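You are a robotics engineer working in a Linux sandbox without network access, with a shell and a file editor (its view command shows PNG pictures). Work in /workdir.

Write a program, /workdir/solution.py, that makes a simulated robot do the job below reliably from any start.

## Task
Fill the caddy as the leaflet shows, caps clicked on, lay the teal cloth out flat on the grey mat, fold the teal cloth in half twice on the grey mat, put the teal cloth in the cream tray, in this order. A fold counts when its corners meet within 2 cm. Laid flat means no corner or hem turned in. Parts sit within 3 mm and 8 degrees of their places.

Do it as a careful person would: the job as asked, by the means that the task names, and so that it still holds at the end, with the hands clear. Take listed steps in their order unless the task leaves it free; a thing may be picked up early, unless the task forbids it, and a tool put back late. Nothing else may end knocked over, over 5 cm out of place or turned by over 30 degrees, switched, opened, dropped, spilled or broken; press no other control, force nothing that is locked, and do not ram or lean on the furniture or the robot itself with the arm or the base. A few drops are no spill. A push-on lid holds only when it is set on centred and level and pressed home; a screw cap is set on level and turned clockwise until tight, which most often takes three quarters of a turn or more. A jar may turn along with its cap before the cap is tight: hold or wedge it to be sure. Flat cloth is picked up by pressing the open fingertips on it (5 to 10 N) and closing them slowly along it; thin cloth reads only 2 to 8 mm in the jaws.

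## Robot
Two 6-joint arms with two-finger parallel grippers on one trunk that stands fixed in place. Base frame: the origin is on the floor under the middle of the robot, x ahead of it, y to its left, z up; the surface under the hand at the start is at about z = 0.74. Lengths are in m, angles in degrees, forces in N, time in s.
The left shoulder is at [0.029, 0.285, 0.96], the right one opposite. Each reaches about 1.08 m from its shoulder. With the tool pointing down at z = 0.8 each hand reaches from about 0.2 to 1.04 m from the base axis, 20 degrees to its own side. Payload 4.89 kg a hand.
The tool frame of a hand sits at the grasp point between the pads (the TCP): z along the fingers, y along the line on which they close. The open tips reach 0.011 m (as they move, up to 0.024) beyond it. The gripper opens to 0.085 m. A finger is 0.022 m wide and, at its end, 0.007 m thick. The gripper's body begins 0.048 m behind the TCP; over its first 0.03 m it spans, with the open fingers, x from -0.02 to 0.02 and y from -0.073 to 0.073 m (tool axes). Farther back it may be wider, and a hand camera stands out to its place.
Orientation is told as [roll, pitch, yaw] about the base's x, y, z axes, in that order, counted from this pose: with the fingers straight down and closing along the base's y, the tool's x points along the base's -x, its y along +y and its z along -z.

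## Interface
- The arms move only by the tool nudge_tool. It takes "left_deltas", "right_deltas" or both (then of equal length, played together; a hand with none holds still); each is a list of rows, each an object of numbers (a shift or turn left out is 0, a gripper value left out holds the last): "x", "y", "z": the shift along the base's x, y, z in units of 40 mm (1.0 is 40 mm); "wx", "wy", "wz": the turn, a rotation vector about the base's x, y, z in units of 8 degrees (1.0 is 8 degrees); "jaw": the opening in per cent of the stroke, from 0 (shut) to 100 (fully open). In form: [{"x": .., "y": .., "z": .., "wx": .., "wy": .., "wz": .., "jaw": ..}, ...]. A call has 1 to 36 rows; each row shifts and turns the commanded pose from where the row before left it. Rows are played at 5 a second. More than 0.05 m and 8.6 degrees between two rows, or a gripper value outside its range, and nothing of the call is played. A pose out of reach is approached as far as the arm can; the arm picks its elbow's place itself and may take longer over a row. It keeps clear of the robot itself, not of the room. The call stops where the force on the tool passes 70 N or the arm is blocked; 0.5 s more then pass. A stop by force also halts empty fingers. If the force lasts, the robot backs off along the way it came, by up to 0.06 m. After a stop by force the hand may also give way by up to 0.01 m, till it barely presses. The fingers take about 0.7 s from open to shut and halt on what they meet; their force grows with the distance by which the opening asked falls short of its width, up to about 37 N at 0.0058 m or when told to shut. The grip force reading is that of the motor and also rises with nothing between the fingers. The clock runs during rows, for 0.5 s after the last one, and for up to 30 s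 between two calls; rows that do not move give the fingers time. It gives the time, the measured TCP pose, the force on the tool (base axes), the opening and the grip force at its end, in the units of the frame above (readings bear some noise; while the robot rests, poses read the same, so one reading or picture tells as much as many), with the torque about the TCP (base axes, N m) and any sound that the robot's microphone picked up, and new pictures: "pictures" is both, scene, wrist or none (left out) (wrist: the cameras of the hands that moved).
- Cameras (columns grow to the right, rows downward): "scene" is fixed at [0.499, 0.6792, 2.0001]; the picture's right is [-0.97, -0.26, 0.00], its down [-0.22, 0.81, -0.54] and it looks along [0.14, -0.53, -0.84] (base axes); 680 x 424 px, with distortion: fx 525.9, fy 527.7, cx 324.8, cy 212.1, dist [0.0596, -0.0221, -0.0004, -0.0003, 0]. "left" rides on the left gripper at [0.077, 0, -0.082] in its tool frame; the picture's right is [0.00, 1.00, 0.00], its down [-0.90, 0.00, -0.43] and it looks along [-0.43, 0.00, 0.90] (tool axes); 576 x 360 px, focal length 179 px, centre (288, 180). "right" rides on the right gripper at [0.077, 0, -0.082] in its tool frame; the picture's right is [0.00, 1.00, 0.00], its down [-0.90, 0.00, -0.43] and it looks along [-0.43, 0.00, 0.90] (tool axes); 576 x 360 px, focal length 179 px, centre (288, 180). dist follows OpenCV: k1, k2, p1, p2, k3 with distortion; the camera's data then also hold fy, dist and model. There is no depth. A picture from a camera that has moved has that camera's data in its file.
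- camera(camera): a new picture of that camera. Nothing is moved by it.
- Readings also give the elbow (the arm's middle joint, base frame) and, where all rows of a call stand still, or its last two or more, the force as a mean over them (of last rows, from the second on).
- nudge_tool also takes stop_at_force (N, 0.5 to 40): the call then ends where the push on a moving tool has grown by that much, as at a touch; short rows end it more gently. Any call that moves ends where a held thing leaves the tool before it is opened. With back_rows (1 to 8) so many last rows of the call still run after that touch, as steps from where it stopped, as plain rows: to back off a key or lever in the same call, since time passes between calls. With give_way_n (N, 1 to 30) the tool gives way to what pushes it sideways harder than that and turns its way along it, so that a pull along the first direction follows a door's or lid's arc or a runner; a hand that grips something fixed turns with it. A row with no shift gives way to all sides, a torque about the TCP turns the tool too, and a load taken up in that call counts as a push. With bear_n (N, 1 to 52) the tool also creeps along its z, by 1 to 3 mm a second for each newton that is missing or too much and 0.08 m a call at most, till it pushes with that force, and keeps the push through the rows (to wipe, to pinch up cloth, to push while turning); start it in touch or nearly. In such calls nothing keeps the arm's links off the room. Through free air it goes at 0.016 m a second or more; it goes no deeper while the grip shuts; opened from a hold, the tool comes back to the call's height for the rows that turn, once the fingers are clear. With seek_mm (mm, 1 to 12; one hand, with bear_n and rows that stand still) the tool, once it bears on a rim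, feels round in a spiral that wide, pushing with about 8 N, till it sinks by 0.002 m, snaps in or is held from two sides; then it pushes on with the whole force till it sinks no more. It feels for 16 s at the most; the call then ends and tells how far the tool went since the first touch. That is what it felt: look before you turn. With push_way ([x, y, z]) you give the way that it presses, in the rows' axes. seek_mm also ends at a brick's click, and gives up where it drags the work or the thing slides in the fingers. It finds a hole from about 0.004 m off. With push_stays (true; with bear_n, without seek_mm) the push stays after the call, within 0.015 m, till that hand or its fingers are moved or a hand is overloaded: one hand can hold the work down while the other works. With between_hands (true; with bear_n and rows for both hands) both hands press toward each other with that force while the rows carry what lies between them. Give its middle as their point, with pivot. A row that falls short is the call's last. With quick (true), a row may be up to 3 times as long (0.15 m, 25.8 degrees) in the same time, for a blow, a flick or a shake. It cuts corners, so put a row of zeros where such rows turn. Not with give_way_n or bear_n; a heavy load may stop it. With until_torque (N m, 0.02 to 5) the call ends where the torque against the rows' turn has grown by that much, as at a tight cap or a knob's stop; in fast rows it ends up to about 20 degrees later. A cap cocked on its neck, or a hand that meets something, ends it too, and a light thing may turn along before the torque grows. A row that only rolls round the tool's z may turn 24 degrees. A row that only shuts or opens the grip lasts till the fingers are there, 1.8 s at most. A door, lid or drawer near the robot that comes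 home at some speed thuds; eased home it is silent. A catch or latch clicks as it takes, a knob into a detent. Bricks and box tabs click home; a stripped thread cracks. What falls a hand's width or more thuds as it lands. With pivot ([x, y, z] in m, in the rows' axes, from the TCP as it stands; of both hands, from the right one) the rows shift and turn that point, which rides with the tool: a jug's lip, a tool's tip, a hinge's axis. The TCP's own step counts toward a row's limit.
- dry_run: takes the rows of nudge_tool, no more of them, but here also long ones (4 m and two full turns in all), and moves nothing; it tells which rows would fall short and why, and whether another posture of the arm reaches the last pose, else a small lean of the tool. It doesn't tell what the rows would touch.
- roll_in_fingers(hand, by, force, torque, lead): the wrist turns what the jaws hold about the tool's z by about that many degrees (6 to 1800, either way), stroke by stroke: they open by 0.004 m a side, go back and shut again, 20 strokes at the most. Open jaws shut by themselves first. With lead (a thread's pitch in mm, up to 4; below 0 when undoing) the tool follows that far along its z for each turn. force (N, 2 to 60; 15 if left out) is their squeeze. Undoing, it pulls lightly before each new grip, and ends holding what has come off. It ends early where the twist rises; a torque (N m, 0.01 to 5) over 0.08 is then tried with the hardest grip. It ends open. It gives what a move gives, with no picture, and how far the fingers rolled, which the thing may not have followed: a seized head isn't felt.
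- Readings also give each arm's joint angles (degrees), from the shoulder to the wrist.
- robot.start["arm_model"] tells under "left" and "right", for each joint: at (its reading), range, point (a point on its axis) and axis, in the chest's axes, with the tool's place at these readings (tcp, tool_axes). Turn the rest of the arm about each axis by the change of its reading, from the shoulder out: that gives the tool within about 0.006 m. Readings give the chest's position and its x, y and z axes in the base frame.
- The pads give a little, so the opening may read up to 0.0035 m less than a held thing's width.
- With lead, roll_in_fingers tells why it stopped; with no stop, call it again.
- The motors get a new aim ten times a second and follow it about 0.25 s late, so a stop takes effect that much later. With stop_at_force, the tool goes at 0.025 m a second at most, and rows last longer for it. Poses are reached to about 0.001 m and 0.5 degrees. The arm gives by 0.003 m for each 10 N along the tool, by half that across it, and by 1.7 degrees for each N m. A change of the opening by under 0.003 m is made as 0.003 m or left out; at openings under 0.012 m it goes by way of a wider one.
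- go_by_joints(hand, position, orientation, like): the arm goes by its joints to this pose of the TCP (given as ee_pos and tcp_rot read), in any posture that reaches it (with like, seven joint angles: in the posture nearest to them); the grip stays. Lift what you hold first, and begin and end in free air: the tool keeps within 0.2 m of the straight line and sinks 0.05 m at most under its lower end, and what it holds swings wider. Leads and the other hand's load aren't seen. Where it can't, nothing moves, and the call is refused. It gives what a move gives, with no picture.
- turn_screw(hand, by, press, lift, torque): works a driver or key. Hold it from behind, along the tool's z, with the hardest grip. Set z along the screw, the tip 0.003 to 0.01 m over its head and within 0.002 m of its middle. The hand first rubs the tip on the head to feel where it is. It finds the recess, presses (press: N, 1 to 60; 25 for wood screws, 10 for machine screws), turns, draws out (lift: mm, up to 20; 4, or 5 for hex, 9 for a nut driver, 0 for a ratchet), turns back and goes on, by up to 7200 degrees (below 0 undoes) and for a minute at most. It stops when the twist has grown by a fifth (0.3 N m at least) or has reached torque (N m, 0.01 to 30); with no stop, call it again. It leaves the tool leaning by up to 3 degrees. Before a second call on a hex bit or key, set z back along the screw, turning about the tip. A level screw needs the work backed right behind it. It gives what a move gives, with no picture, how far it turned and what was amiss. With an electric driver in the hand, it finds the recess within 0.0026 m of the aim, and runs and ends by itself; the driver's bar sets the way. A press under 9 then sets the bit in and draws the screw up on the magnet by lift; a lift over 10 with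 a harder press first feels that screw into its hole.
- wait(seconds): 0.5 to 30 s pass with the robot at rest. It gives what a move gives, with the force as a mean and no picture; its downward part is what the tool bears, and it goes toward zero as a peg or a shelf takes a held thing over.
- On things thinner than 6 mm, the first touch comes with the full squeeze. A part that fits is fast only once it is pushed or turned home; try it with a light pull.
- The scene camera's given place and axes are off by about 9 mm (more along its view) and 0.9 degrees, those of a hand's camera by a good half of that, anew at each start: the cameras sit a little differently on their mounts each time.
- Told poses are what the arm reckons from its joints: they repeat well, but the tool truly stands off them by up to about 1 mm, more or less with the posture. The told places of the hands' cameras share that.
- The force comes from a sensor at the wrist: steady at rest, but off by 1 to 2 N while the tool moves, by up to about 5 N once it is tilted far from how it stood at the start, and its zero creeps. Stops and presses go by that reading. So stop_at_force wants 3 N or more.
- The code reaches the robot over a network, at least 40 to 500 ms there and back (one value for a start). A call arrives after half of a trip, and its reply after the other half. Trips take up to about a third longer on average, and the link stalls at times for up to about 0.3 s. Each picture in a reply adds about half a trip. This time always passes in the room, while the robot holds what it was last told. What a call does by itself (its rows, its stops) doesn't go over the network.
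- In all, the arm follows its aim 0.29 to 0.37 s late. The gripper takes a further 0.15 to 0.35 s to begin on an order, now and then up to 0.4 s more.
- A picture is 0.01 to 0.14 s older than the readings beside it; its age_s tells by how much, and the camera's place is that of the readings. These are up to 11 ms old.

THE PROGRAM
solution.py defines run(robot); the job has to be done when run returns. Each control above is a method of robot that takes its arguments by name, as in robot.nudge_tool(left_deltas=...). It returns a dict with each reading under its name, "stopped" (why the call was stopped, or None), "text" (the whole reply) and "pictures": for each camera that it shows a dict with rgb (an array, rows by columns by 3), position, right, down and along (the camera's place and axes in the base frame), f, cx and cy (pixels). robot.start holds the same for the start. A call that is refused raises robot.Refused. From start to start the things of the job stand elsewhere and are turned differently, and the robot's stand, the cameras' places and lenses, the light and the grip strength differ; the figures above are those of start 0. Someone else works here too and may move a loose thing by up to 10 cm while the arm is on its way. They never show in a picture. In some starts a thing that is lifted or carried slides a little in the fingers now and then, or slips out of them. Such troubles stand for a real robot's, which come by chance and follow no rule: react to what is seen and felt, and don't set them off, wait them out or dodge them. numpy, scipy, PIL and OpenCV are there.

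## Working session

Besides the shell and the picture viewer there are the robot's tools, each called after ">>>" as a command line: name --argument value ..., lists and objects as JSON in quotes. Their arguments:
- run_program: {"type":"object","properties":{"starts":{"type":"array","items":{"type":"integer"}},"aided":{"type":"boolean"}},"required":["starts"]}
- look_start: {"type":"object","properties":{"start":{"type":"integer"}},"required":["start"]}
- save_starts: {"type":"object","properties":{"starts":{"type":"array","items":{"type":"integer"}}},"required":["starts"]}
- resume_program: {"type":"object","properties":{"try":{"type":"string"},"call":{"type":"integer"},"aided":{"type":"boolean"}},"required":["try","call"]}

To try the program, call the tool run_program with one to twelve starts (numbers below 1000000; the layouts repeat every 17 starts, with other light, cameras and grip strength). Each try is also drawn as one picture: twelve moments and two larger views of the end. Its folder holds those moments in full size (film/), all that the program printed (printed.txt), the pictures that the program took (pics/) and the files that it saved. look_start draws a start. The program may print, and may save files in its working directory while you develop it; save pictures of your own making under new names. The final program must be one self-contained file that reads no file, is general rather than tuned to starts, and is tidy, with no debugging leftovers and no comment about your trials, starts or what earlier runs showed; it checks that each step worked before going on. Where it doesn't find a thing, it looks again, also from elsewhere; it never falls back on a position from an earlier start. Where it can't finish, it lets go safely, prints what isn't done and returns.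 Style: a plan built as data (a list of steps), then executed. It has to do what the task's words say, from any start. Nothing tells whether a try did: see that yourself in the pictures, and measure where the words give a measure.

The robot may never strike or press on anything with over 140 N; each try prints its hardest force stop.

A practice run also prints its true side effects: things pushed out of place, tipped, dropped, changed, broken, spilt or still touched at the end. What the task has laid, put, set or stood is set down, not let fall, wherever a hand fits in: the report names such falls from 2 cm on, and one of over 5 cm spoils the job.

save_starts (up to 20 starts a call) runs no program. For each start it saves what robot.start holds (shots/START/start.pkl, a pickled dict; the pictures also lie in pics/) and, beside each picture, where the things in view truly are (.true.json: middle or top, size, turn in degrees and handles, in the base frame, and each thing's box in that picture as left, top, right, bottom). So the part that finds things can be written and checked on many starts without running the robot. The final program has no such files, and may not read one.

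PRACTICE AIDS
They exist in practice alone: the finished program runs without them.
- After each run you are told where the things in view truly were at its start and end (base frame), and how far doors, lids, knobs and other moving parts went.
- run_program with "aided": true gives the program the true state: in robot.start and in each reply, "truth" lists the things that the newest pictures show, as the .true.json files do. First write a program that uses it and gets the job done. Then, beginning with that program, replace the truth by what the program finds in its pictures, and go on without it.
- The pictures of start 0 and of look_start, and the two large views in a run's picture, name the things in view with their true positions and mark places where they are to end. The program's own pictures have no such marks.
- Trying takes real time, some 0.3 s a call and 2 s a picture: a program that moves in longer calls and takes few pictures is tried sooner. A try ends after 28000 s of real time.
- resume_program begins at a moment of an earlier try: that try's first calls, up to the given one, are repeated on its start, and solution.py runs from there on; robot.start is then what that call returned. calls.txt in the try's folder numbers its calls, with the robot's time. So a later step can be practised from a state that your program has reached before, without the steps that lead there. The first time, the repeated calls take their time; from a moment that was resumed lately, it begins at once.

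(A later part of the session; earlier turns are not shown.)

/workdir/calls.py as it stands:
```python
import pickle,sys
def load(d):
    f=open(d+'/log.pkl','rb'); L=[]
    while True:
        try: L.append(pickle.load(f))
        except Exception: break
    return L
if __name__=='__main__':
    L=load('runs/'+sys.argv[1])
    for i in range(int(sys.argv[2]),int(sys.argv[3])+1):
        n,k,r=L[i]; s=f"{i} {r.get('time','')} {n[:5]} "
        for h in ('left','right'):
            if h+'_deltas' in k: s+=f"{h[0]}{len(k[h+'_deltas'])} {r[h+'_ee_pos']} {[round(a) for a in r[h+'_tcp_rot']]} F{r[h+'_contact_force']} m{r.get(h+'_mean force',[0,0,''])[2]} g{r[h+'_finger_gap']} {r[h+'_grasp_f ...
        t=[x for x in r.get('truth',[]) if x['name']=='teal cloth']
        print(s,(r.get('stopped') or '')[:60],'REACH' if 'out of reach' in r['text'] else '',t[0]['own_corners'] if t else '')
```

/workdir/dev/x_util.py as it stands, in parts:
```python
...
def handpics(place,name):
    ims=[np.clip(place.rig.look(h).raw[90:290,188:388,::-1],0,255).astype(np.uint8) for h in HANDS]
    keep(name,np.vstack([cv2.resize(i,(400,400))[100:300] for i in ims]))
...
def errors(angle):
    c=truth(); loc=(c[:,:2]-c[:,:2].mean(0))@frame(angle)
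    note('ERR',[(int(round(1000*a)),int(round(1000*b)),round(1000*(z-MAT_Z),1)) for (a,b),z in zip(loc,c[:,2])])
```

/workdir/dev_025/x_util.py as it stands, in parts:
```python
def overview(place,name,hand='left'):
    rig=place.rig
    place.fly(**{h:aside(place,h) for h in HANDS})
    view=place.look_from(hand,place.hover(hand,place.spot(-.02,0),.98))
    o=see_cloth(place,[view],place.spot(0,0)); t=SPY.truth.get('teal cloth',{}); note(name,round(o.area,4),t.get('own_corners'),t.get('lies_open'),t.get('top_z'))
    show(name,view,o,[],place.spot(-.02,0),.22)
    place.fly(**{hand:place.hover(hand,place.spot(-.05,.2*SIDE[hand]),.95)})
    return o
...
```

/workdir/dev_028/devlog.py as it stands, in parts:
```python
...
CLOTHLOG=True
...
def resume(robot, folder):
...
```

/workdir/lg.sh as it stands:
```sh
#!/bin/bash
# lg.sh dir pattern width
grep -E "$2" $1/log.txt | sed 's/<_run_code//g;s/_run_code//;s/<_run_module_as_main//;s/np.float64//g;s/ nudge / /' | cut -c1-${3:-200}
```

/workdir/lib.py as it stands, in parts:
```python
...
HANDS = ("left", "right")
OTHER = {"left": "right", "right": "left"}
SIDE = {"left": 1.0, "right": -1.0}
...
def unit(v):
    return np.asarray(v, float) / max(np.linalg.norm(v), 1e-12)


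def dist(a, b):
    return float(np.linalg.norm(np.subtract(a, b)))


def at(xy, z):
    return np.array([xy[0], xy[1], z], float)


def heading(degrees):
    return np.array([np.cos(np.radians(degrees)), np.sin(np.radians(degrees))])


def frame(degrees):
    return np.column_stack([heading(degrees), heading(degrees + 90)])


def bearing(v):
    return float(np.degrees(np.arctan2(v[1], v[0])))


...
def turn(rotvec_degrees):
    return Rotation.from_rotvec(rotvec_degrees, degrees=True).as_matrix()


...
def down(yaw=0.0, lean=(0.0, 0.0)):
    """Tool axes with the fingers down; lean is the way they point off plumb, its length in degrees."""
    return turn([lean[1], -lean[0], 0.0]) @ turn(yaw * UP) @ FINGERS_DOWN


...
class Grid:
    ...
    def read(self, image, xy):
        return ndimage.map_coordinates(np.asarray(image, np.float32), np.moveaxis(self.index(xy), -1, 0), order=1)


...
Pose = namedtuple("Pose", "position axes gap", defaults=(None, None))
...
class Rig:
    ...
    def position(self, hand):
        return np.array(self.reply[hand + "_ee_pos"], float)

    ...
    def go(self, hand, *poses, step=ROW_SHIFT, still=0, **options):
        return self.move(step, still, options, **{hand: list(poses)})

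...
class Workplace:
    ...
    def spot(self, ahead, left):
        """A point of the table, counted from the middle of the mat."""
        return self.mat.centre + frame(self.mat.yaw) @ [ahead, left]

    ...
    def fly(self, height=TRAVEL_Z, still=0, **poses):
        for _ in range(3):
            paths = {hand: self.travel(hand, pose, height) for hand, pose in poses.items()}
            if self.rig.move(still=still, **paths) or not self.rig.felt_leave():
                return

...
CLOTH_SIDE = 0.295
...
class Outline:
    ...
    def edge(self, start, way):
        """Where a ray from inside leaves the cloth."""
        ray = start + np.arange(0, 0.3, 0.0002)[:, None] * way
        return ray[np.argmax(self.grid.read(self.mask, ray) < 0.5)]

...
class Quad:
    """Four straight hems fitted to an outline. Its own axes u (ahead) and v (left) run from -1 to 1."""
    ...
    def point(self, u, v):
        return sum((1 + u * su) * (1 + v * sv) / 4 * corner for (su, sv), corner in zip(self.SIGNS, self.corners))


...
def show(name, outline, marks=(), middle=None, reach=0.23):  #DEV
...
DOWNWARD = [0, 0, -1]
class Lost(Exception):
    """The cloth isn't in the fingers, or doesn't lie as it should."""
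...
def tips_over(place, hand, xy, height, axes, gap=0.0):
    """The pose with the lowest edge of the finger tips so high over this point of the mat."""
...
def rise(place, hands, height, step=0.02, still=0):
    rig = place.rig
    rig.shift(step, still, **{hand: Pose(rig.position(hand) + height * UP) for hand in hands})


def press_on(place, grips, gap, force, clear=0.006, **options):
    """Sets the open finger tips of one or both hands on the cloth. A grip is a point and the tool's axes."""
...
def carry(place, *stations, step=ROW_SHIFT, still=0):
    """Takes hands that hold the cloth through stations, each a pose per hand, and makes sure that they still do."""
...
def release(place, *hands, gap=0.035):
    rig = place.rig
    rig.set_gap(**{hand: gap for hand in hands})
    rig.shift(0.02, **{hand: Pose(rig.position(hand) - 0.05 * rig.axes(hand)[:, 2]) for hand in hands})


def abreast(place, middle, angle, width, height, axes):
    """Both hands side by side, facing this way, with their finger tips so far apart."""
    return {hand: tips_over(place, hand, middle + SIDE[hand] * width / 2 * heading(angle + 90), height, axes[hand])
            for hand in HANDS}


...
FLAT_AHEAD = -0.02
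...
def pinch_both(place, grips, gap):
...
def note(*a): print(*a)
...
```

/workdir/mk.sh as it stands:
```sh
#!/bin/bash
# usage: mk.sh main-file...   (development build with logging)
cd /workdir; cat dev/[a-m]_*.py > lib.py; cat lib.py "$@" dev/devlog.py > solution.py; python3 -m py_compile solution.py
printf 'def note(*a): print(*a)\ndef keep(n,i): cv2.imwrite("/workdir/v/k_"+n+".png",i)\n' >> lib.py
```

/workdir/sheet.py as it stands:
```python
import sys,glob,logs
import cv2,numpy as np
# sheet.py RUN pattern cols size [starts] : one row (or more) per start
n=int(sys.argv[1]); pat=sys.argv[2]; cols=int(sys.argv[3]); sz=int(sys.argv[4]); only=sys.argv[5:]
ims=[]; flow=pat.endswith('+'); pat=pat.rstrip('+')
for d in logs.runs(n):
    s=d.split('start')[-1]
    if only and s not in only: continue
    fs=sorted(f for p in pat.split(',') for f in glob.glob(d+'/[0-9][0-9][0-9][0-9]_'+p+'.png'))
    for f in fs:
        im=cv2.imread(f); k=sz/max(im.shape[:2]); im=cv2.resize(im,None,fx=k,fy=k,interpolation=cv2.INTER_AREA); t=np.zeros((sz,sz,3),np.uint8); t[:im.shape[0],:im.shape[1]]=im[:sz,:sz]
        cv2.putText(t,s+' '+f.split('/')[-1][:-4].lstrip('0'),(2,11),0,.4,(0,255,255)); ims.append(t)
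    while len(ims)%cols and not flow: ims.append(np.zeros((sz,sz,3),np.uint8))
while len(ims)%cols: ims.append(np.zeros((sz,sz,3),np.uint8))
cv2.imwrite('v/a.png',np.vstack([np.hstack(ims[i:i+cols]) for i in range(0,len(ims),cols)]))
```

```bash
cd /workdir; cat dev/x_f1.py dev/x_f2.py dev/x_f3.py; ls runs | awk -F_ '{print $1}' | uniq -c | tr '\n' ' '; grep -E "^#" runs/028_start0/log.txt | cut -c1-200 | head -40; python3 - <<'E'
import json
t=json.load(open('/workdir/shots/0/pics/000_scene.true.json')) if __import__('os').path.exists('/workdir/shots/0/pics/000_scene.true.json') else None
print([x for x in (t if isinstance(t,list) else t.get('things',[])) if 'cloth' in str(x) or 'tray' in str(x)])
E
```

```text
def run(robot):
    place=resume(robot,'008_start7'); rig=place.rig
    c=cloth_truth(place)[:,:2]
    rig.move(**{h:place.travel(h,place.hover(h,place.spot(-.05,.2*SIDE[h]),.92)) for h in HANDS})
    side=unit(c[1]-c[2]); out=-across(side); ang=bearing(out)
    mid=(c[1]+c[2])/2-out*.137; w=.25
    pinch2(place,{h:mid+side*w/2*SIDE[h] for h in HANDS},{h:ang-90*SIDE[h] for h in HANDS},.04)
    rig.move(.02,**pair(place,mid,ang,w,.17),still=2)
    ang=50; way=heading(ang); end=place.spot(0,0)-way*.065
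    rig.move(.02,**pair(place,end+way*.16,ang,w,.165),still=2)
    rig.move(.015,**pair(place,end+way*.015,ang,w,.03,tilt=20)); rig.move(.01,**pair(place,end,ang,w,.008,tilt=30),still=1)
    rig.set_gap(left=.025,right=.025)
    rig.move(.015,**{h:Pose(rig.position(h)-.06*rig.axes(h)[:,2]) for h in HANDS})
    o=overview(place,'fold')
    mid,a,b,ang=rect(o); note(mid,a,b,ang); side=heading(ang+90); S=25
    spots={'left':mid+side*(edge_at(o,mid,side)-.004-.011*np.cos(np.radians(S))),'right':mid-side*(edge_at(o,mid,-side)-.018)}
    w=dist(*spots.values()); mid=sum(spots.values())/2
    rig.move(**{h:place.travel(h,place.hover(h,mid+side*.15*SIDE[h],.92,ang-90*SIDE[h])) for h in HANDS})
    pinch2(place,spots,{h:ang-90*SIDE[h] for h in HANDS},.046,8,{h:-side*SIDE[h]*S for h in HANDS})
    handpics(place,'pin')
    rig.move(.02,**pair(place,mid,ang,w,.17,S),still=2); scenepic(place,'hang')
    ang=0; way=heading(ang); end=place.spot(0,0)-way*.1
    rig.move(.02,**pair(place,end+way*.16,ang,w,.16,S),still=2)
    rig.move(.015,**pair(place,end+way*.015,ang,w,.03,S)); rig.move(.01,**pair(place,end,ang,w,.012,S),still=1)
    rig.set_gap(left=.03,right=.03)
    rig.move(.015,**{h:Pose(rig.position(h)-.06*rig.axes(h)[:,2]) for h in HANDS})
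    overview(place,'fold')
def run(robot):
    place=resume(robot,'008_start7'); rig=place.rig
    o=overview(place,'before')
    (cx,cy),(a,b),ang=cv2.minAreaRect((o.points*1000).astype(np.float32)); mid=np.array([cx,cy])/1000
    if a<b: a,b,ang=b,a,ang+90
    ang=wrap(ang,180); note(mid,a,b,ang); w=b/1000-.04; side=heading(ang+90); S=20
    rig.move(**{h:place.travel(h,place.hover(h,mid+side*.15*SIDE[h],.92,ang-90*SIDE[h])) for h in HANDS})
    pinch2(place,{h:mid+side*w/2*SIDE[h] for h in HANDS},{h:ang-90*SIDE[h] for h in HANDS},.046,8,{h:-side*SIDE[h]*S for h in HANDS})
    rig.move(.02,**pair(place,mid,ang,w,.17,S),still=2); scenepic(place,'hang')
    ang=0; way=heading(ang); end=place.spot(0,0)-way*.1
    rig.move(.02,**pair(place,end+way*.16,ang,w,.16,S),still=2)
    rig.move(.015,**pair(place,end+way*.015,ang,w,.03,S,20)); rig.move(.01,**pair(place,end,ang,w,.012,S,30),still=1)
    scenepic(place,'down')
    rig.set_gap(left=.03,right=.03)
    rig.move(.015,**{h:Pose(rig.position(h)-.06*rig.axes(h)[:,2]) for h in HANDS})
    overview(place,'fold')
def run(robot):
    place=resume(robot,'008_start7'); rig=place.rig
    mid=np.array([.7286,.0679]); ang=-39.7; side=heading(ang+90); way=heading(ang)
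    for s,inner,lean,force,pl in ((.11,.02,0,8,1),(-.1,.02,4,8,1),(0.035,.02,4,16,1),(-.035,.02,0,8,0)):
        h='left'; gap=inner+.012
        pinch2(place,{h:mid+side*(.075+.012-gap/2)+way*s},{h:ang},gap,force,{h:-side*lean},.004,{h:-side*pl})
        rig.go(h,Pose(rig.position(h)+.02*UP),step=.01,still=1)
        keep('pin',cv2.resize(np.clip(rig.look(h).raw[110:260,213:363,::-1],0,255).astype(np.uint8),(300,300)))
        note(SPY.truth['teal cloth']['own_corners'])
        rig.go(h,Pose(rig.position(h)-.028*UP+at(side*.01,0)),step=.01)
        rig.set_gap(left=.03)
        rig.go(h,Pose(rig.position(h)+.06*UP),step=.02)
    overview(place,'fold')
      1 002       4 003       6 006       3 007       6 008       1 009       1 010       1 011       1 012       1 013       1 014       1 015       1 016       1 017       1 018       1 019       1 020       1 021       1 022       1 023       1 024      12 025      12 026       1 027       1 028       1 029 # 0 Square(centre=array([ 0.7817, -0.035 ]), yaw=np.float64(0.061532123655767317)) (array([-0.2305, -0.6102]), array([0.4601, 0.5801])) [array([-0.0048, -0.003 ,  0.0017,  0.3183, -0.0825,  0.343 ]), 
# 10 press 40.2 [ 1.25 -0.34 -0.13] [0.04, 0.09, 0.04]
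# 14 [[ 0.662  0.087  0.75 ]
# 22 press -0.2 [-0.64  1.75  5.46] [0.29, 0.01, 0.07]
# 26 [[ 0.649  0.061  0.775]
# 34 press -0.1 [-0.76  1.12  5.13] [0.21, -0.03, 0.06]
# 38 [[ 0.665  0.081  0.743]
# 46 press -0.8 [-0.09  1.42  4.7 ] [0.25, -0.04, 0.04]
# 50 [[ 0.694  0.065  0.743]
# 56 TRUE end 0.0388 0.45 [237, 23, 258, 22, 256, 240] [1 4 6 1] 0.77
[{'name': 'teal cloth', 'centre': [0.644, 0.278, 0.756], 'corners': [[0.587, 0.367, 0.769], [0.664, 0.18, 0.744], [0.742, 0.216, 0.747], [0.676, 0.373, 0.746]], 'top_z': 0.791, 'own_corners': [[0.587, 0.367, 0.769], [0.637, 0.315, 0.741], [0.737, 0.243, 0.741], [0.649, 0.371, 0.741]], 'lies_open': 0.27, 'box': [285, 312, 344, 393]}, {'name': 'cream tray', 'top': [0.931, 0.306, 0.744], 'size': [0.2, 0.2], 'yaw': -95.0}, {'name': 'cream tray', 'centre': [0.931, 0.306, 0.751], 'size': [0.21, 0.21, 0.022], 'yaw': -95.0, 'tilt': 0, 'foot_top_z': [0.74, 0.762], 'box': [143, 281, 260, 389]}]
```

```bash
cd /workdir; python3 sheet.py 28 'pin,end+' 5 300; python3 -c "
import cv2
a=cv2.imread('v/a.png'); b=cv2.imread('runs/029_start0/film/11_229s.png'); print(b.shape); cv2.imwrite('v/b.png',b)"
```

```text
(400, 640, 3)
```

View /workdir/v/a.png

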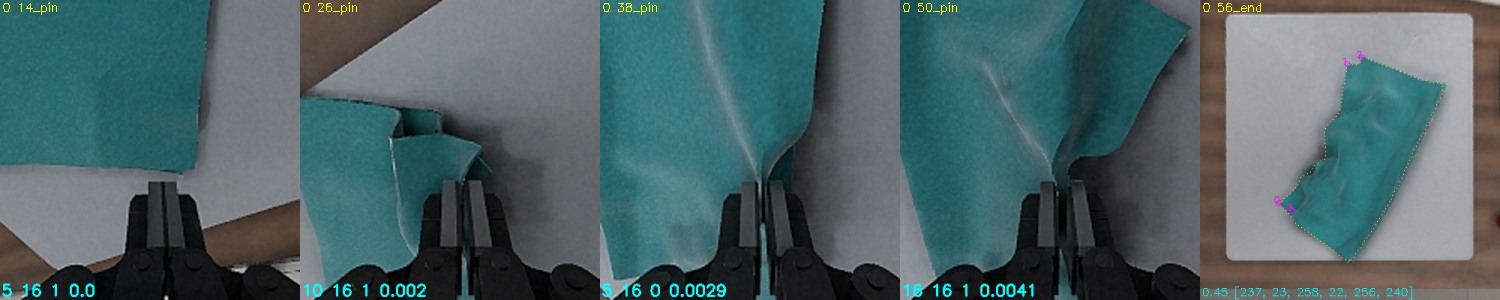

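View /workdir/runs/029_start0/film.png

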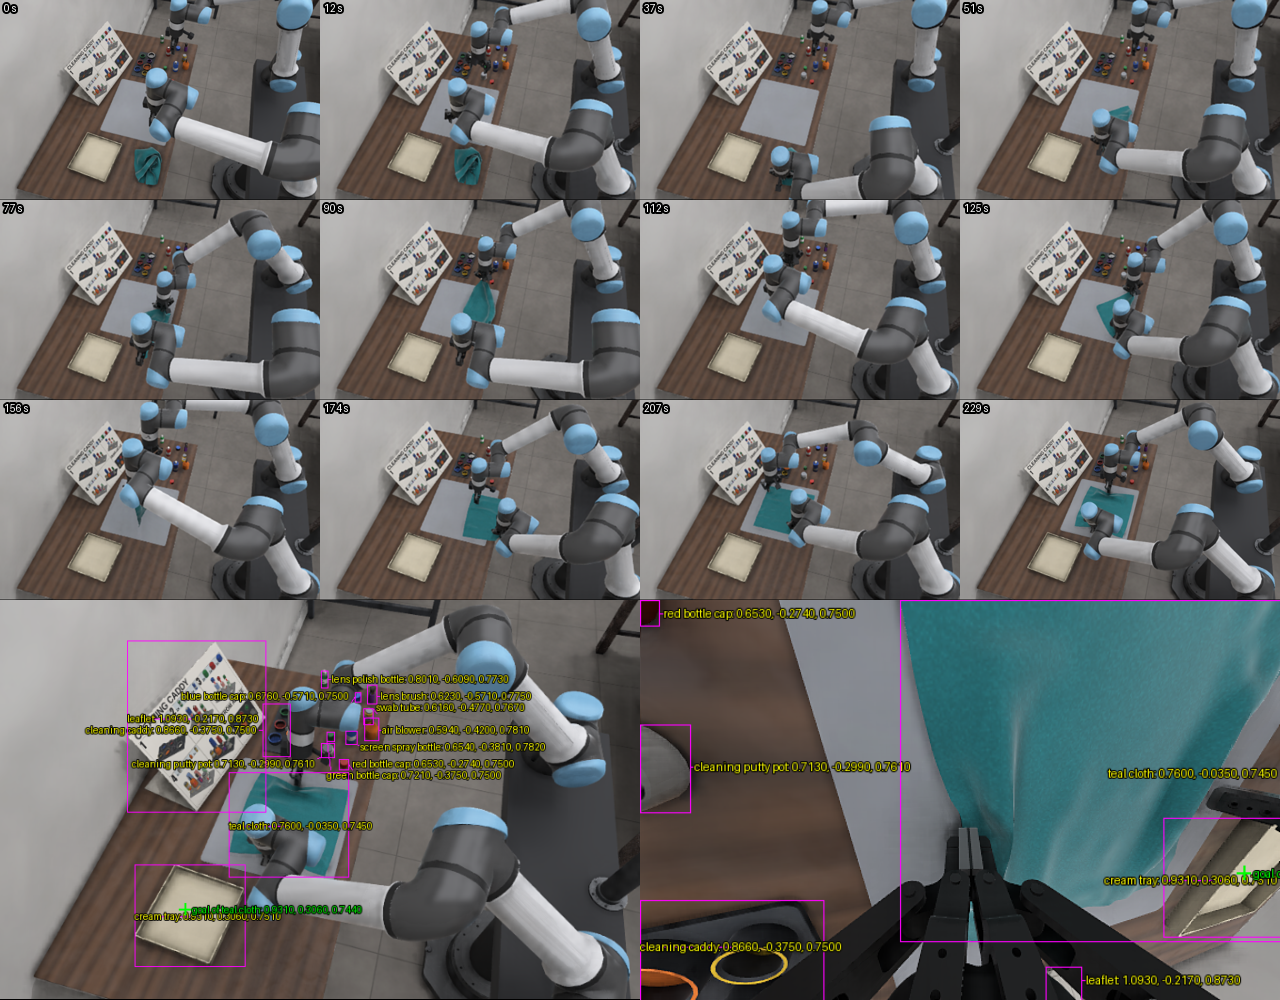

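```bash
cd /workdir; cat logs.py; python3 - <<'E'
import calls,numpy as np,glob,re
np.set_printoptions(precision=1,suppress=True,linewidth=200)
for d in sorted(glob.glob('runs/026_start*')):
    if not d[-1].isdigit(): continue
    L=calls.load(d); lines=open(d+'/log.txt').read().split('\n')
    for l in lines:
        m=re.match(r'(\d+) \S+ nudge shift<carry',l)
    # list fold_along calls
    idx=[int(l.split()[0]) for l in lines if re.match(r'\d+ ',l) and 'handpics' in l]
    for i in idx[1::2]:
        def tr(k): 
            t=[x for x in L[k][2].get('truth',[]) if x['name']=='teal cloth']; return np.array(t[0]['own_corners']) if t else None
        out=[]
        for k in range(i+1,min(i+4,len(L))):
            c=tr(k)
            if c is not None: out.append(np.round((c[:,2]-.742)*1000).astype(int).tolist())
        print(d[8:],i,out)
E
```

```text
import pickle,cv2,glob,numpy as np
def load(d):
    out=[]
    with open(d+'/log.pkl','rb') as f:
        while True:
            try: e=pickle.load(f)
            except Exception: break
            for p in (e[2].get('pictures') or {}).values():
                if 'png' in p: p['rgb']=cv2.imdecode(p.pop('png'),1)
            out.append(e)
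    return out
def T(r): return {t['name']+('_top' if 'top' in t else ''):t for t in r.get('truth',[])}
def runs(n): return sorted(glob.glob(f'/workdir/runs/{n:03d}_*'),key=lambda d:int(d.split('start')[-1].split('_')[0]))
def bgr(v): return np.clip(v.rgb,0,255).astype(np.uint8)[:,:,::-1].copy()
_start0 126 [[42, 42, 42, 41], [36, 37, 36, 36], [37, 41, 40, 37]]
_start0 148 [[46, 51, 7, 7], [40, 45, 1, 1], [42, 45, 1, 1]]
_start1 567 [[32, 57, 52, 53], [29, 51, 45, 48], [38, 46, 47, 50]]
_start1 588 [[1, 48, 46, 11], [1, 42, 40, 12], [1, 43, 41, 16]]
_start11 695 [[57, 60, 28, 42], [51, 53, 21, 37], [51, 60, 26, 34]]
_start11 716 [[56, 55, 61, 61], [50, 48, 56, 56], [49, 48, 57, 56]]
_start16 200 [[44, 49, 43, 47], [39, 43, 37, 42], [40, 43, 37, 43]]
_start16 221 [[53, 58, 18, 15], [48, 53, 10, 8], [48, 53, 7, 6]]
_start2 147 [[48, 46, 41, 41], [44, 41, 36, 36], [51, 42, 36, 39]]
_start2 174 [[83, 93, 44, 45], [78, 89, 40, 41], [77, 90, 40, 41]]
_start3 230 [[42, 45, 40, 44], [37, 40, 36, 39], [37, 49, 44, 39]]
_start3 251 [[46, 45, 1, 1], [40, 40, 1, 4], [41, 40, 1, 6]]
_start4 590 [[59, 34, 26, 62], [55, 29, 22, 54], [58, 31, 23, 54]]
_start4 611 [[56, 49, 46, 56], [50, 42, 42, 52], [49, 42, 43, 53]]
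_start5 300 [[40, 51, 49, 40], [36, 48, 44, 35], [43, 55, 44, 35]]
_start5 321 [[11, 73, 50, 16], [2, 65, 45, 7], [1, 66, 47, 7]]
_start6 127 [[64, 44, 43, 30], [59, 42, 38, 25], [59, 50, 46, 25]]
_start6 148 [[46, 67, 34, 55], [41, 60, 28, 49], [42, 61, 30, 50]]
_start8 229 [[44, 51, 43, 54], [40, 46, 38, 49], [52, 47, 38, 56]]
_start8 250 [[46, 51, 5, 1], [42, 46, 1, 1], [41, 46, 1, 10]]
_start9 178 [[58, 43, 43, 22], [52, 36, 38, 18], [57, 37, 37, 21]]
_start9 199 [[50, 49, 1, 1], [44, 43, 1, 1], [45, 43, 1, 1]]
```

```bash
cd /workdir; python3 - <<'E'
import calls,cv2,numpy as np
L=calls.load('runs/028_start0'); ims=[]
for i in (26,50):
    p=list(L[i][2]['pictures'].values())[0]; im=cv2.imdecode(p['png'],1)[...,::-1]
    ims.append(cv2.resize(im[60:260,168:408],None,fx=3.2,fy=3.2,interpolation=cv2.INTER_CUBIC))
cv2.imwrite('v/a.png',np.hstack(ims))
E
```

```text
(no output)
```

View /workdir/v/a.png

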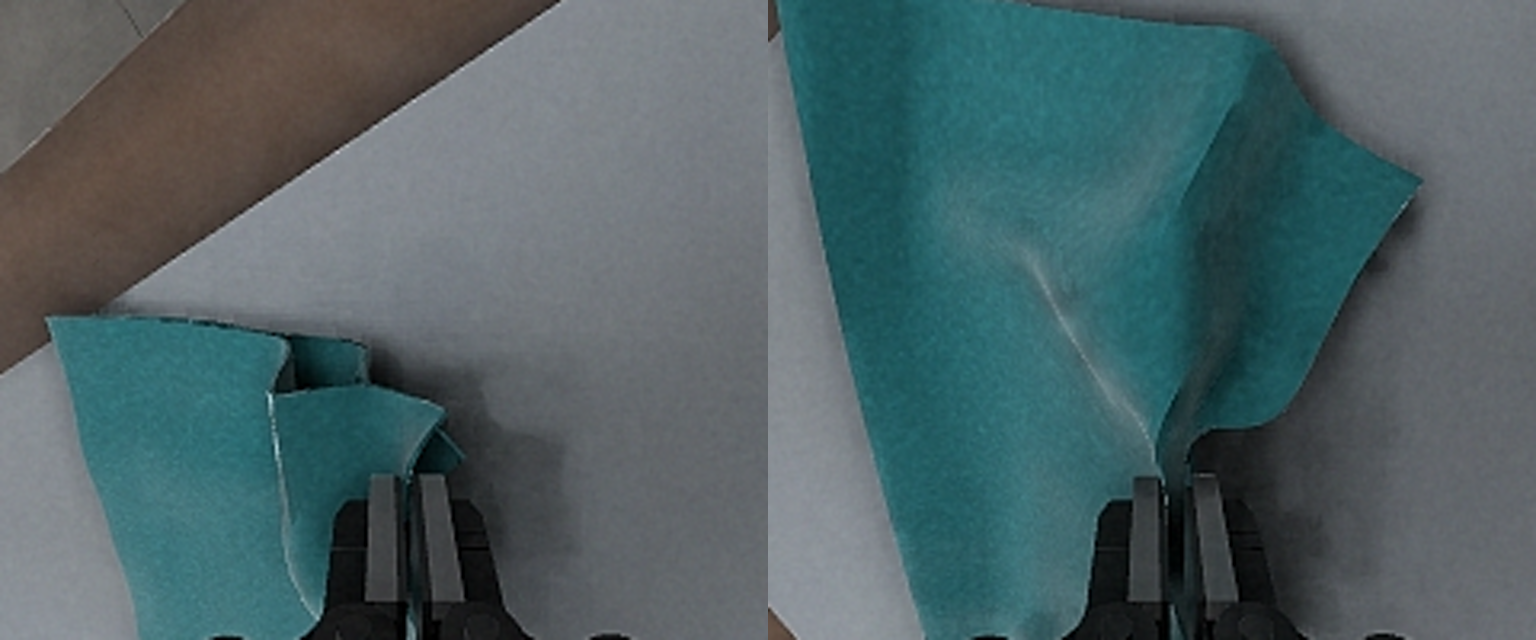

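```bash
cd /workdir; python3 - <<'E'
import calls,numpy as np,glob,re,lib
from lib import *
np.set_printoptions(precision=1,suppress=True,linewidth=200)
for d in sorted(glob.glob('runs/026_start*')):
    L=calls.load(d); lines=open(d+'/log.txt').read().split('\n')
    idx=[int(l.split()[0]) for l in lines if re.match(r'\d+ ',l) and 'handpics' in l]
    if not idx: continue
    def tr(k):
        t=[x for x in L[k][2].get('truth',[]) if x['name']=='teal cloth']; return np.array(t[0]['own_corners']) if t else None
    i=idx[1]
    # press call
    k=max(int(l.split()[0]) for l in lines if re.match(r'\d+ ',l) and 'press_on' in l.split()[3] and int(l.split()[0])<i)
    c0=tr(k); out=[]
    e=[int(l.split()[0]) for l in lines if re.match(r'\d+ ',l) and 'camer overview' in l and int(l.split()[0])>i][0]
    for h,sg in (('left',1),('right',-1)):
        p=np.array(L[k][2][h+'_ee_pos']); ids=sorted(np.argsort(-sg*c0[:,1])[:2],key=lambda j:c0[j,0]) # near, far
        way=unit((c0[ids[1]]-c0[ids[0]])[:2]); aim=(p[:2]-c0[ids].mean(0)[:2])@way
        c1=tr(i+1); c2=tr(e); 
        ang=60 if np.mean(c0[:,1])<.03 else -60
        q=np.array(L[i+1][2][h+'_ee_pos'])-[0,0,.024]
        dn,df=(dist(c1[j],q) for j in ids)
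        g=L[i-2][2][h+'_finger_gap']
        end=(c2[ids[0]]-c2[ids[1]])[:2]@frame(ang)
        out.append(f"{h[0]} side {dist(*c0[ids])*1000:.0f} aim {aim*1000:5.1f} near {dn*1000:.0f} far {df*1000:.0f} stag {1000*(dn-df):5.1f} g{g} end {np.round(end*1000)}")
    print(d[13:].ljust(4),' | '.join(out))
E
```

```text
t0   l side 296 aim   5.1 near 135 far 135 stag  -0.1 g0.0029 end [-9. -3.] | r side 297 aim   7.0 near 135 far 135 stag   0.0 g0.0029 end [-8. -7.]
t1   l side 289 aim   5.5 near 123 far 129 stag  -6.4 g0.0025 end [-17.  -7.] | r side 290 aim   9.9 near 144 far 119 stag  24.3 g0.0019 end [  8. -20.]
t11  l side 280 aim   3.6 near 139 far 121 stag  18.7 g0.0021 end [ -4. -22.] | r side 259 aim  17.9 near 149 far 116 stag  32.9 g0.0024 end [13. -6.]
t16  l side 290 aim   3.4 near 130 far 132 stag  -2.3 g0.0023 end [-9. -3.] | r side 293 aim   5.2 near 134 far 127 stag   6.8 g0.0023 end [-3. -9.]
t2   l side 291 aim   8.2 near 135 far 129 stag   6.3 g0.0026 end [-1. -1.] | r side 286 aim  13.9 near 135 far 129 stag   6.1 g0.0026 end [ -4. -15.]
t3   l side 289 aim   4.2 near 132 far 135 stag  -3.1 g0.0024 end [-14.  -2.] | r side 294 aim   6.7 near 136 far 131 stag   4.9 g0.0024 end [-16.  -2.]
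t4   l side 287 aim   8.6 near 152 far 117 stag  34.8 g0.0029 end [21.  6.] | r side 285 aim   7.0 near 141 far 117 stag  24.0 g0.0023 end [18.  3.]
t5   l side 296 aim   6.4 near 137 far 128 stag   8.6 g0.0023 end [-21.  -9.] | r side 279 aim  14.1 near 136 far 124 stag  12.0 g0.0023 end [-17. -19.]
t6   l side 295 aim   7.6 near 146 far 115 stag  30.5 g0.0021 end [ 26. -16.] | r side 294 aim   8.0 near 133 far 131 stag   2.8 g0.0023 end [ -7. -20.]
t8   l side 284 aim   9.4 near 134 far 125 stag   9.3 g0.0026 end [ 2. 11.] | r side 281 aim  -2.0 near 122 far 132 stag -10.4 g0.0026 end [-20.   8.]
t9   l side 285 aim  10.5 near 153 far 119 stag  33.9 g0.0019 end [ 15. -19.] | r side 299 aim   5.0 near 136 far 133 stag   2.9 g0.0024 end [-26. -11.]
```

```bash
cd /workdir; python3 - <<'E'
import calls,numpy as np,glob,re,lib
from lib import *
for s,i in ((0,126),(16,200),(2,147),(3,230)):
    L=calls.load(f'runs/026_start{s}'); print('start',s)
    def tr(k):
        t=[x for x in L[k][2].get('truth',[]) if x['name']=='teal cloth']; return np.array(t[0]['own_corners']) if t else None
    c0=tr(i); ang=60 if np.mean(c0[:,1])<.03 else -60
    for k in range(i+3,i+9):
        c=tr(k); out=[]
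        if c is None: continue
        for h,sg in (('left',1),('right',-1)):
            ids=sorted(np.argsort(-sg*c0[:,1])[:2],key=lambda j:c0[j,0])
            p=np.array(L[k][2][h+'_ee_pos']) if h+'_ee_pos' in L[k][2] else np.zeros(3)
            out.append(f"{np.round((c[ids[0]]-c[ids[1]])[:2]@frame(ang)*1000)} z{np.round((c[ids,2]-.742)*1000)} far {(c[ids[1]]-c0.mean(0))[:2]@heading(ang)*1000:.0f} tcpz {p[2]-.742:.3f}")
        print(k,' | '.join(out))
E
```

```text
start 0
129 [-8. -7.] z[37. 37.] far 94 tcpz 0.194 | [-1. -2.] z[40. 41.] far 88 tcpz 0.195
130 [-11.  -4.] z[3. 8.] far 57 tcpz 0.053 | [-7. -6.] z[6. 7.] far 53 tcpz 0.052
131 [-9. -3.] z[3. 8.] far 55 tcpz 0.029 | [-8. -7.] z[6. 7.] far 54 tcpz 0.028
132 [-9. -3.] z[3. 8.] far 55 tcpz 0.029 | [-8. -7.] z[6. 7.] far 54 tcpz 0.029
133 [-9. -3.] z[3. 8.] far 55 tcpz 0.072 | [-8. -7.] z[6. 7.] far 54 tcpz 0.071
134 [-9. -3.] z[3. 8.] far 55 tcpz 0.259 | [-8. -7.] z[6. 7.] far 54 tcpz 0.259
start 16
203 [-7. -0.] z[43. 40.] far 68 tcpz 0.194 | [ 4. -8.] z[37. 43.] far 75 tcpz 0.193
204 [-12.  -2.] z[1. 2.] far 49 tcpz 0.052 | [-4. -9.] z[1. 1.] far 43 tcpz 0.052
205 [-9. -3.] z[1. 2.] far 46 tcpz 0.030 | [-3. -9.] z[1. 1.] far 43 tcpz 0.029
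206 [-9. -3.] z[1. 3.] far 46 tcpz 0.030 | [-3. -9.] z[1. 1.] far 43 tcpz 0.029
207 [-9. -3.] z[1. 3.] far 46 tcpz 0.073 | [-3. -9.] z[1. 1.] far 43 tcpz 0.072
208 [-9. -3.] z[1. 3.] far 46 tcpz 0.258 | [-3. -9.] z[1. 1.] far 43 tcpz 0.259
start 2
150 [-36.  -1.] z[39. 51.] far 102 tcpz 0.195 | [  8. -13.] z[36. 42.] far 71 tcpz 0.193
151 [-1. -1.] z[ 6. 14.] far 41 tcpz 0.052 | [ -4. -14.] z[8. 1.] far 40 tcpz 0.053
152 [-1. -1.] z[ 6. 14.] far 41 tcpz 0.028 | [ -4. -15.] z[8. 1.] far 40 tcpz 0.032
153 [-1. -1.] z[ 6. 14.] far 41 tcpz 0.029 | [ -4. -15.] z[7. 1.] far 40 tcpz 0.033
154 [-1. -1.] z[ 6. 14.] far 41 tcpz 0.071 | [ -4. -15.] z[7. 1.] far 40 tcpz 0.072
155 [-1. -1.] z[ 6. 14.] far 41 tcpz 0.259 | [ -4. -15.] z[7. 1.] far 40 tcpz 0.258
start 3
233 [-14.  -4.] z[39. 37.] far 94 tcpz 0.194 | [-10.  -1.] z[44. 49.] far 78 tcpz 0.195
234 [-14.  -2.] z[ 1. 17.] far 49 tcpz 0.051 | [-15.  -3.] z[4. 1.] far 47 tcpz 0.052
235 [-14.  -2.] z[ 1. 17.] far 49 tcpz 0.029 | [-17.  -3.] z[3. 1.] far 46 tcpz 0.029
236 [-14.  -1.] z[ 1. 17.] far 49 tcpz 0.029 | [-16.  -2.] z[3. 1.] far 46 tcpz 0.029
237 [-14.  -2.] z[ 1. 17.] far 49 tcpz 0.072 | [-16.  -2.] z[3. 1.] far 46 tcpz 0.071
238 [-14.  -2.] z[ 1. 17.] far 49 tcpz 0.259 | [-16.  -2.] z[3. 1.] far 46 tcpz 0.259
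```

```bash
cd /workdir; cat > dev/j_fold.py <<'E'
# ---------------------------------------------------------------- folding the cloth

SPLAY = 25
TURN = 60


def facing(angle, splay=0.0, tilt=0.0):
    """Tool axes for two hands that hold a fold between them: cameras outward, fingers closing across the fold."""
    return {hand: turn(at(heading(angle + 90), 0) * -tilt) @ down(angle - 90 * SIDE[hand],
                                                                  -SIDE[hand] * splay * heading(angle + 90))
            for hand in HANDS}


def fold_along(place, spots, gap, splay, angle, end):
    """Lifts the cloth by the line between two spots, so that it hangs doubled, and lays it down facing this way
    with that line at the given end. The half that was nearer to the robot comes to lie underneath."""
    middle, width = sum(spots.values()) / 2, dist(*spots.values())
    first, way = bearing(spots["left"] - spots["right"]) - 90, heading(angle)
    place.fly(**{hand: tips_over(place, hand, middle + SIDE[hand] * 0.14 * heading(first + 90), 0.15, axes)
                 for hand, axes in facing(first, splay).items()})
    pinch_both(place, {hand: (spots[hand], axes) for hand, axes in facing(first, splay).items()}, gap)
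    handpics(place, 'pin')  #DEV
    start = end + 0.18 * way
    carry(place, abreast(place, middle, first, width, 0.175, facing(first, splay)),
          *(abreast(place, middle + share * (start - middle), first + share * (angle - first), width, 0.165,
                    facing(first + share * (angle - first), splay)) for share in (0.5, 1.0)), step=0.02, still=1)
    handpics(place, 'hang'); errors(angle)  #DEV
    carry(place, abreast(place, end + 0.04 * way, angle, width, 0.03, facing(angle, splay, 20 - splay / 2)), step=0.015)
    errors(angle)  #DEV
    carry(place, abreast(place, end + 0.025 * way, angle, width, 0.008 + splay / 6000, facing(angle, splay, 30 - splay / 2)),
          abreast(place, end, angle, width, 0.008 + splay / 6000, facing(angle, splay, 30 - splay / 2)), step=0.008, still=1)
    errors(angle)  #DEV
    release(place, *HANDS, gap=0.026)


def fold_turn(place):
    """How the first fold is turned, so that the hand that is nearer to the mat has the farther way."""
    return place.mat.yaw + (TURN if place.mat.centre[1] < 0.03 else -TURN)


def fold_once(place):
    quad = Quad(overview(place), place.mat.yaw)
    spots = {hand: quad.point(0, SIDE[hand] * (1 - 0.04 / quad.width)) for hand in HANDS}
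    angle = fold_turn(place)
    fold_along(place, spots, 0.04, 0, angle, place.spot(FLAT_AHEAD, 0.0) - 0.075 * heading(angle))
    outline = overview(place)
    quad = Quad(outline, angle)
    note('quad', quad.sides, round(quad.ragged, 4), round(quad.skew, 1), round(quad.yaw), quad.centre - place.mat.centre)  #DEV
    show('fold1', outline, quad.corners, place.spot(-.02, 0)); errors(angle)  #DEV
    if abs(quad.length - CLOTH_SIDE / 2) > 0.02 or abs(quad.width - CLOTH_SIDE) > 0.03:
        raise Lost("the first fold is askew")


def bare_lower_hem(place, hand, xy, inward, axes, gap, by):
    """Slides the upper hem back a little, since a pinch takes only the layer that the finger tips lie on."""
    rig = place.rig
    press_on(place, {hand: (xy, axes)}, gap, 6)
    rig.go(hand, Pose(rig.position(hand) + at(by * inward, 0)), step=0.004, still=2, bear_n=6, push_way=DOWNWARD)
    rise(place, [hand], 0.03)


def fold_again(place):
    angle = fold_turn(place)
    outline = overview(place)
    quad = Quad(outline, angle)
    out = heading(quad.yaw)
    opener = "left" if angle > place.mat.yaw else "right"
    axes = facing(quad.yaw - 90 * SIDE[opener], SPLAY)
    lip = 0.011 * np.cos(np.radians(SPLAY))
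    hems, fold = outline.edge(quad.centre, out), outline.edge(quad.centre, -out)
    if RETREAT:
        bare_lower_hem(place, opener, hems - (0.006 + lip) * out, -out, axes[opener], 0.046, RETREAT)
        outline = overview(place)
        show('bare', outline, [hems], place.spot(-.02, 0)); errors(angle)  #DEV
        note('retreat', (hems - outline.edge(quad.centre, out)) @ out)  #DEV
        hems = outline.edge(quad.centre, out)
    spots = {opener: hems - (INSIDE + lip) * out, OTHER[opener]: fold + 0.018 * out}
    fold_along(place, {hand: spots[hand] for hand in HANDS}, 0.046, SPLAY, place.mat.yaw, place.spot(-0.1, 0.0))
    outline = overview(place)
    quad = Quad(outline, place.mat.yaw)
    note('quad', quad.sides, round(quad.ragged, 4), round(quad.skew, 1), round(quad.yaw), quad.centre - place.mat.centre)  #DEV
    show('fold2', outline, quad.corners, place.spot(-.02, 0)); errors(place.mat.yaw)  #DEV


E
cat > dev/x_f4.py <<'E'
RETREAT,INSIDE=0.02,0.004
def run(robot):
    global CLOTHLOG; CLOTHLOG=False
    place=resume(robot,'026_start0'); rig=place.rig
    fold_again(place)
E
./mk.sh dev/x_util.py dev/x_f4.py
```

```text
(no output)
```

>>> resume_program --try "026_start0" --call 136 --aided true

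```text
start 0: the program ran to its end; ended at 317 s after 33 calls; force stops 0; side effects: none; picture: runs/030_start0/film.png
truly, at the start (base frame, m): screen spray bottle middle [0.654, -0.381, 0.782], turned 124.0 degrees; alcohol bottle middle [0.73, -0.501, 0.777], turned -164.0 degrees; lens polish bottle middle [0.801, -0.609, 0.773], turned 133.0 degrees; swab tube middle [0.616, -0.477, 0.767], turned 176.0 degrees; air blower middle [0.594, -0.42, 0.781], turned 178.0 degrees; lens brush middle [0.623, -0.571, 0.775], turned 166.0 degrees; cleaning putty pot middle [0.713, -0.299, 0.761], turned -2.0 degrees; blue bottle cap middle [0.676, -0.571, 0.75], turned -111.0 degrees; red bottle cap middle [0.653, -0.274, 0.75], turned -124.0 degrees; green bottle cap middle [0.721, -0.375, 0.75], turned 146.0 degrees; teal cloth middle [0.644, 0.278, 0.756], its own corners [[0.587, 0.367, 0.769], [0.637, 0.315, 0.741], [0.737, 0.243, 0.741], [0.649, 0.371, 0.741]], 27% lying open; grey mat top [0.783, -0.035, 0.742], turned -90.0 degrees; cream tray top [0.931, 0.306, 0.744], turned -95.0 degrees; cleaning caddy middle [0.866, -0.375, 0.75], turned -90.0 degrees; cream tray middle [0.931, 0.306, 0.751], turned -95.0 degrees
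truly, at the end (base frame, m): screen spray bottle middle [0.654, -0.381, 0.782], turned 124.0 degrees; alcohol bottle middle [0.73, -0.501, 0.777], turned -164.0 degrees; lens polish bottle middle [0.801, -0.609, 0.773], turned 133.0 degrees; swab tube middle [0.616, -0.477, 0.767], turned 176.0 degrees; air blower middle [0.594, -0.42, 0.781], turned 178.0 degrees; lens brush middle [0.623, -0.571, 0.775], turned 166.0 degrees; cleaning putty pot middle [0.713, -0.299, 0.761], turned -2.0 degrees; blue bottle cap middle [0.676, -0.571, 0.75], turned -111.0 degrees; red bottle cap middle [0.653, -0.274, 0.75], turned -124.0 degrees; green bottle cap middle [0.721, -0.375, 0.75], turned 146.0 degrees; teal cloth middle [0.757, -0.058, 0.752], its own corners [[0.808, 0.034, 0.743], [0.81, 0.034, 0.747], [0.851, -0.017, 0.743], [0.81, -0.091, 0.743]], 32% lying open; grey mat top [0.783, -0.035, 0.742], turned -90.0 degrees; cream tray top [0.931, 0.306, 0.744], turned -95.0 degrees; cleaning caddy middle [0.866, -0.375, 0.75], turned -90.0 degrees; cream tray middle [0.931, 0.306, 0.751], turned -95.0 degrees; leaflet middle [1.093, -0.217, 0.873], turned -102.0 degrees
real 162
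```

```bash
cd /workdir; ./lg.sh runs/030_start0 "^# [1-9]" 200; python3 sheet.py 30 'bare,pin,hang,fold2+' 4 380
```

```text
# 12 TRUE bare 0.0442 0.51 [283, 10, 293, 7, 292, 284] [9 7 6 4] 0.752
# 12 ERR [(3, 144, (9.0)), (2, -140, (7.0)), (-2, -149, (6.0)), (-3, 145, (4.0))]
# 12 retreat 0.007400000000000015
# 18 gaps {'left': (0.0023, 36.6), 'right': (0.0029, 9.1)}
# 25 ERR [(-4, 45, (38.0)), (32, 46, (40.0)), (9, -13, (1.0)), (-38, -78, (1.0))]
# 26 ERR [(-18, 46, (1.0)), (11, 46, (3.0)), (28, -13, (1.0)), (-21, -80, (3.0))]
# 28 ERR [(-12, 44, (1.0)), (-10, 43, (5.0)), (31, -7, (1.0)), (-10, -81, (1.0))]
# 33 quad [0.1773 0.1404 0.1751 0.2063] 0.0315 12.9 -14 [-0.0296 -0.0158]
# 33 TRUE fold2 0.0279 0.32 [4, 65, 84, 125, 66, 125] [1 5 1 1] 0.778
# 33 ERR [(-12, 44, (1.0)), (-10, 44, (5.0)), (31, -7, (1.0)), (-10, -81, (1.0))]
```

View /workdir/v/a.png

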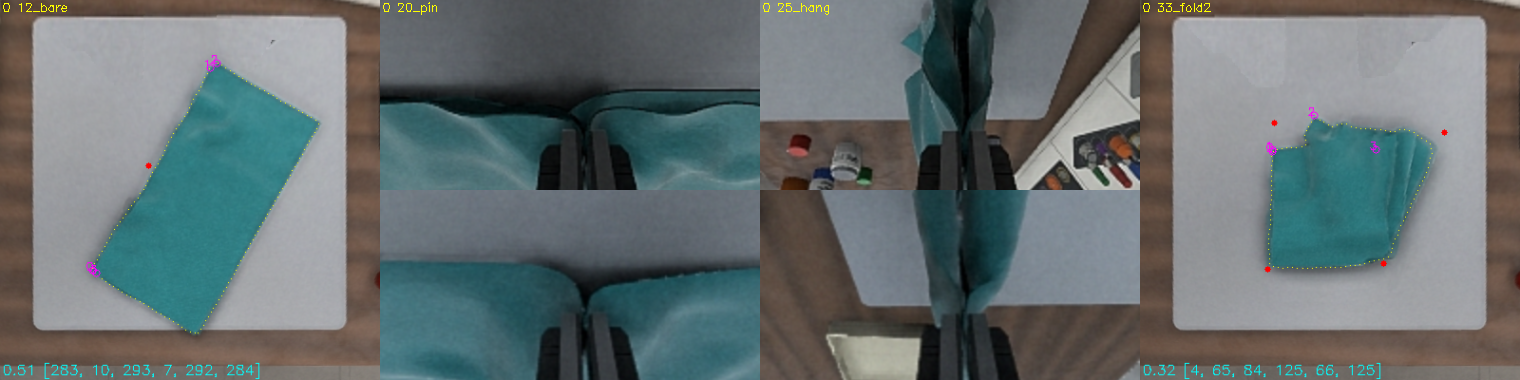

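```bash
cd /workdir; grep -l "(.11,.02,0,8,1)" runs/0*/solution.py; for d in $(grep -l "(.11,.02,0,8,1)" runs/0*/solution.py); do grep -E "^# [1-9]" $(dirname $d)/log.txt | cut -c1-220; done; sed -n 17,32p runs/030_start0/log.txt | grep -oE "^[0-9]+ |g0\.[0-9]+ [0-9.]+" | tr '\n' ' '; grep -E "^# [1-9]" -A3 runs/027_start0/log.txt | grep -vE "^[0-9]|^--" | cut -c1-150 | head -40; tail -32 runs/027_start0/solution.py | head -1; grep -n "^def run" -A14 runs/027_start0/solution.py | head -18
```

```text
runs/023_start7/solution.py
# 6 gaps 0.032 8 0 [0.0019]
# 8 [[0.653, 0.201, 0.743], [0.658, 0.207, 0.77], [0.88, 0.02, 0.781], [0.871, 0.025, 0.744]]
# 16 gaps 0.032 8 0 [0.0019]
# 18 [[0.652, 0.201, 0.743], [0.66, 0.192, 0.796], [0.886, 0.034, 0.743], [0.873, 0.026, 0.744]]
# 26 gaps 0.032 16 0 [0.0025]
# 28 [[0.652, 0.201, 0.743], [0.677, 0.211, 0.76], [0.885, 0.053, 0.743], [0.873, 0.026, 0.744]]
# 36 gaps 0.032 8 0 [0.0019]
# 38 [[0.652, 0.201, 0.743], [0.701, 0.216, 0.743], [0.889, 0.05, 0.743], [0.873, 0.026, 0.744]]
# 44 fold 0.0431 [[0.652, 0.201, 0.743], [0.695, 0.224, 0.745], [0.891, 0.049, 0.743], [0.873, 0.026, 0.744]] 0.5 0.762
13  g0.0847 0.0 g0.0853 0.0 14  g0.0461 0.0 g0.0464 0.0 15  g0.0461 0.0 g0.0464 0.2 16  g0.0464 1.2 g0.0467 1.5 17  g0.0029 37.3 g0.0035 11.8 18  g0.0023 36.6 g0.0029 9.1 19  20  21  g0.0023 37.0 g0.0029 8.9 22  g0.0023 37.3 g0.0029 8.7 23  g0.0023 36.5 g0.0029 9.6 24  25  26  g0.0023 36.5 g0.0029 8.5 # 10 gaps 0.036 {'left': 0.0}
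# 20 gaps 0.036 {'left': 0.0035}
# 30 gaps 0.036 {'left': 0.002}
# 40 gaps 0.036 {'left': 0.0023}
# 48 TRUE end 0.0444 0.51 [249, 18, 292, 69, 259, 285] [3 6 6 3] 0.76
    if SPY: SPY.note(*a)
1574:def run(robot):
1575-    global CLOTHLOG; CLOTHLOG=False
1576-    place=resume(robot,'026_start0'); rig=place.rig
1577-    o=overview(place); q=Quad(o,60); out=heading(q.yaw); h='left'
1578-    place.fly(right=aside(place,'right'))
1579-    for v,force,splay in ((-.75,20,0),(-.25,35,0),(.25,50,0),(.75,35,25)):
1580-        xy=o.edge(q.point(0,v),out)-(.026+splay/2500)*out
1581-        pinch(place,{h:(xy,down(closing_along(across(out),q.yaw-180),-splay*out))},.036,force=force)
1582-        g=rig.gap(h); rise(place,[h],.015,still=1); crop(place,h,'pin',f'{force}N s{splay} {g}')
1583-        rise(place,[h],-.025); rig.set_gap(left=.036); rise(place,[h],.05)
1584-    status(place,'end')
1585-
1586-import pickle as _pickle, time as _time, traceback as _tb, builtins as _bi, sys as _sys
1587-class _Spy:
1588-    def __init__(s, robot):
--
1624:def run(robot):
1625-    global SPY
```

```bash
cd /workdir; python3 - <<'E'
p='dev/j_fold.py'; s=open(p).read()
s=s.replace("bare_lower_hem(place, opener, hems - (0.006 + lip) * out, -out, axes[opener], 0.046, RETREAT)","bare_lower_hem(place, OTHER[opener], fold + 0.04 * out, -out, facing(quad.yaw - 90 * SIDE[opener])[OTHER[opener]], 0.046, RETREAT)")
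s=s.replace("        hems = outline.edge(quad.centre, out)\n","        hems, fold = outline.edge(quad.centre, out), outline.edge(quad.centre, -out)\n")
open(p,'w').write(s)
E
sed -i 's/RETREAT,INSIDE=.*/RETREAT,INSIDE=0.022,0.003/' dev/x_f4.py; ./mk.sh dev/x_util.py dev/x_f4.py; grep -hE "gaps 0.046" runs/026_start{4,6,11,2,1,0,3,16}/log.txt
```

```text
# 609 gaps 0.046 {'left': 0.0029, 'right': 0.0029}
# 146 gaps 0.046 {'left': 0.0036, 'right': 0.0027}
# 714 gaps 0.046 {'left': 0.0018, 'right': 0.0028}
# 167 gaps 0.046 {'left': 0.0029, 'right': 0.0}
# 586 gaps 0.046 {'left': 0.0019, 'right': 0.0019}
# 146 gaps 0.046 {'left': 0.0023, 'right': 0.0023}
# 249 gaps 0.046 {'left': 0.0019, 'right': 0.0024}
# 219 gaps 0.046 {'left': 0.0023, 'right': 0.0029}
```

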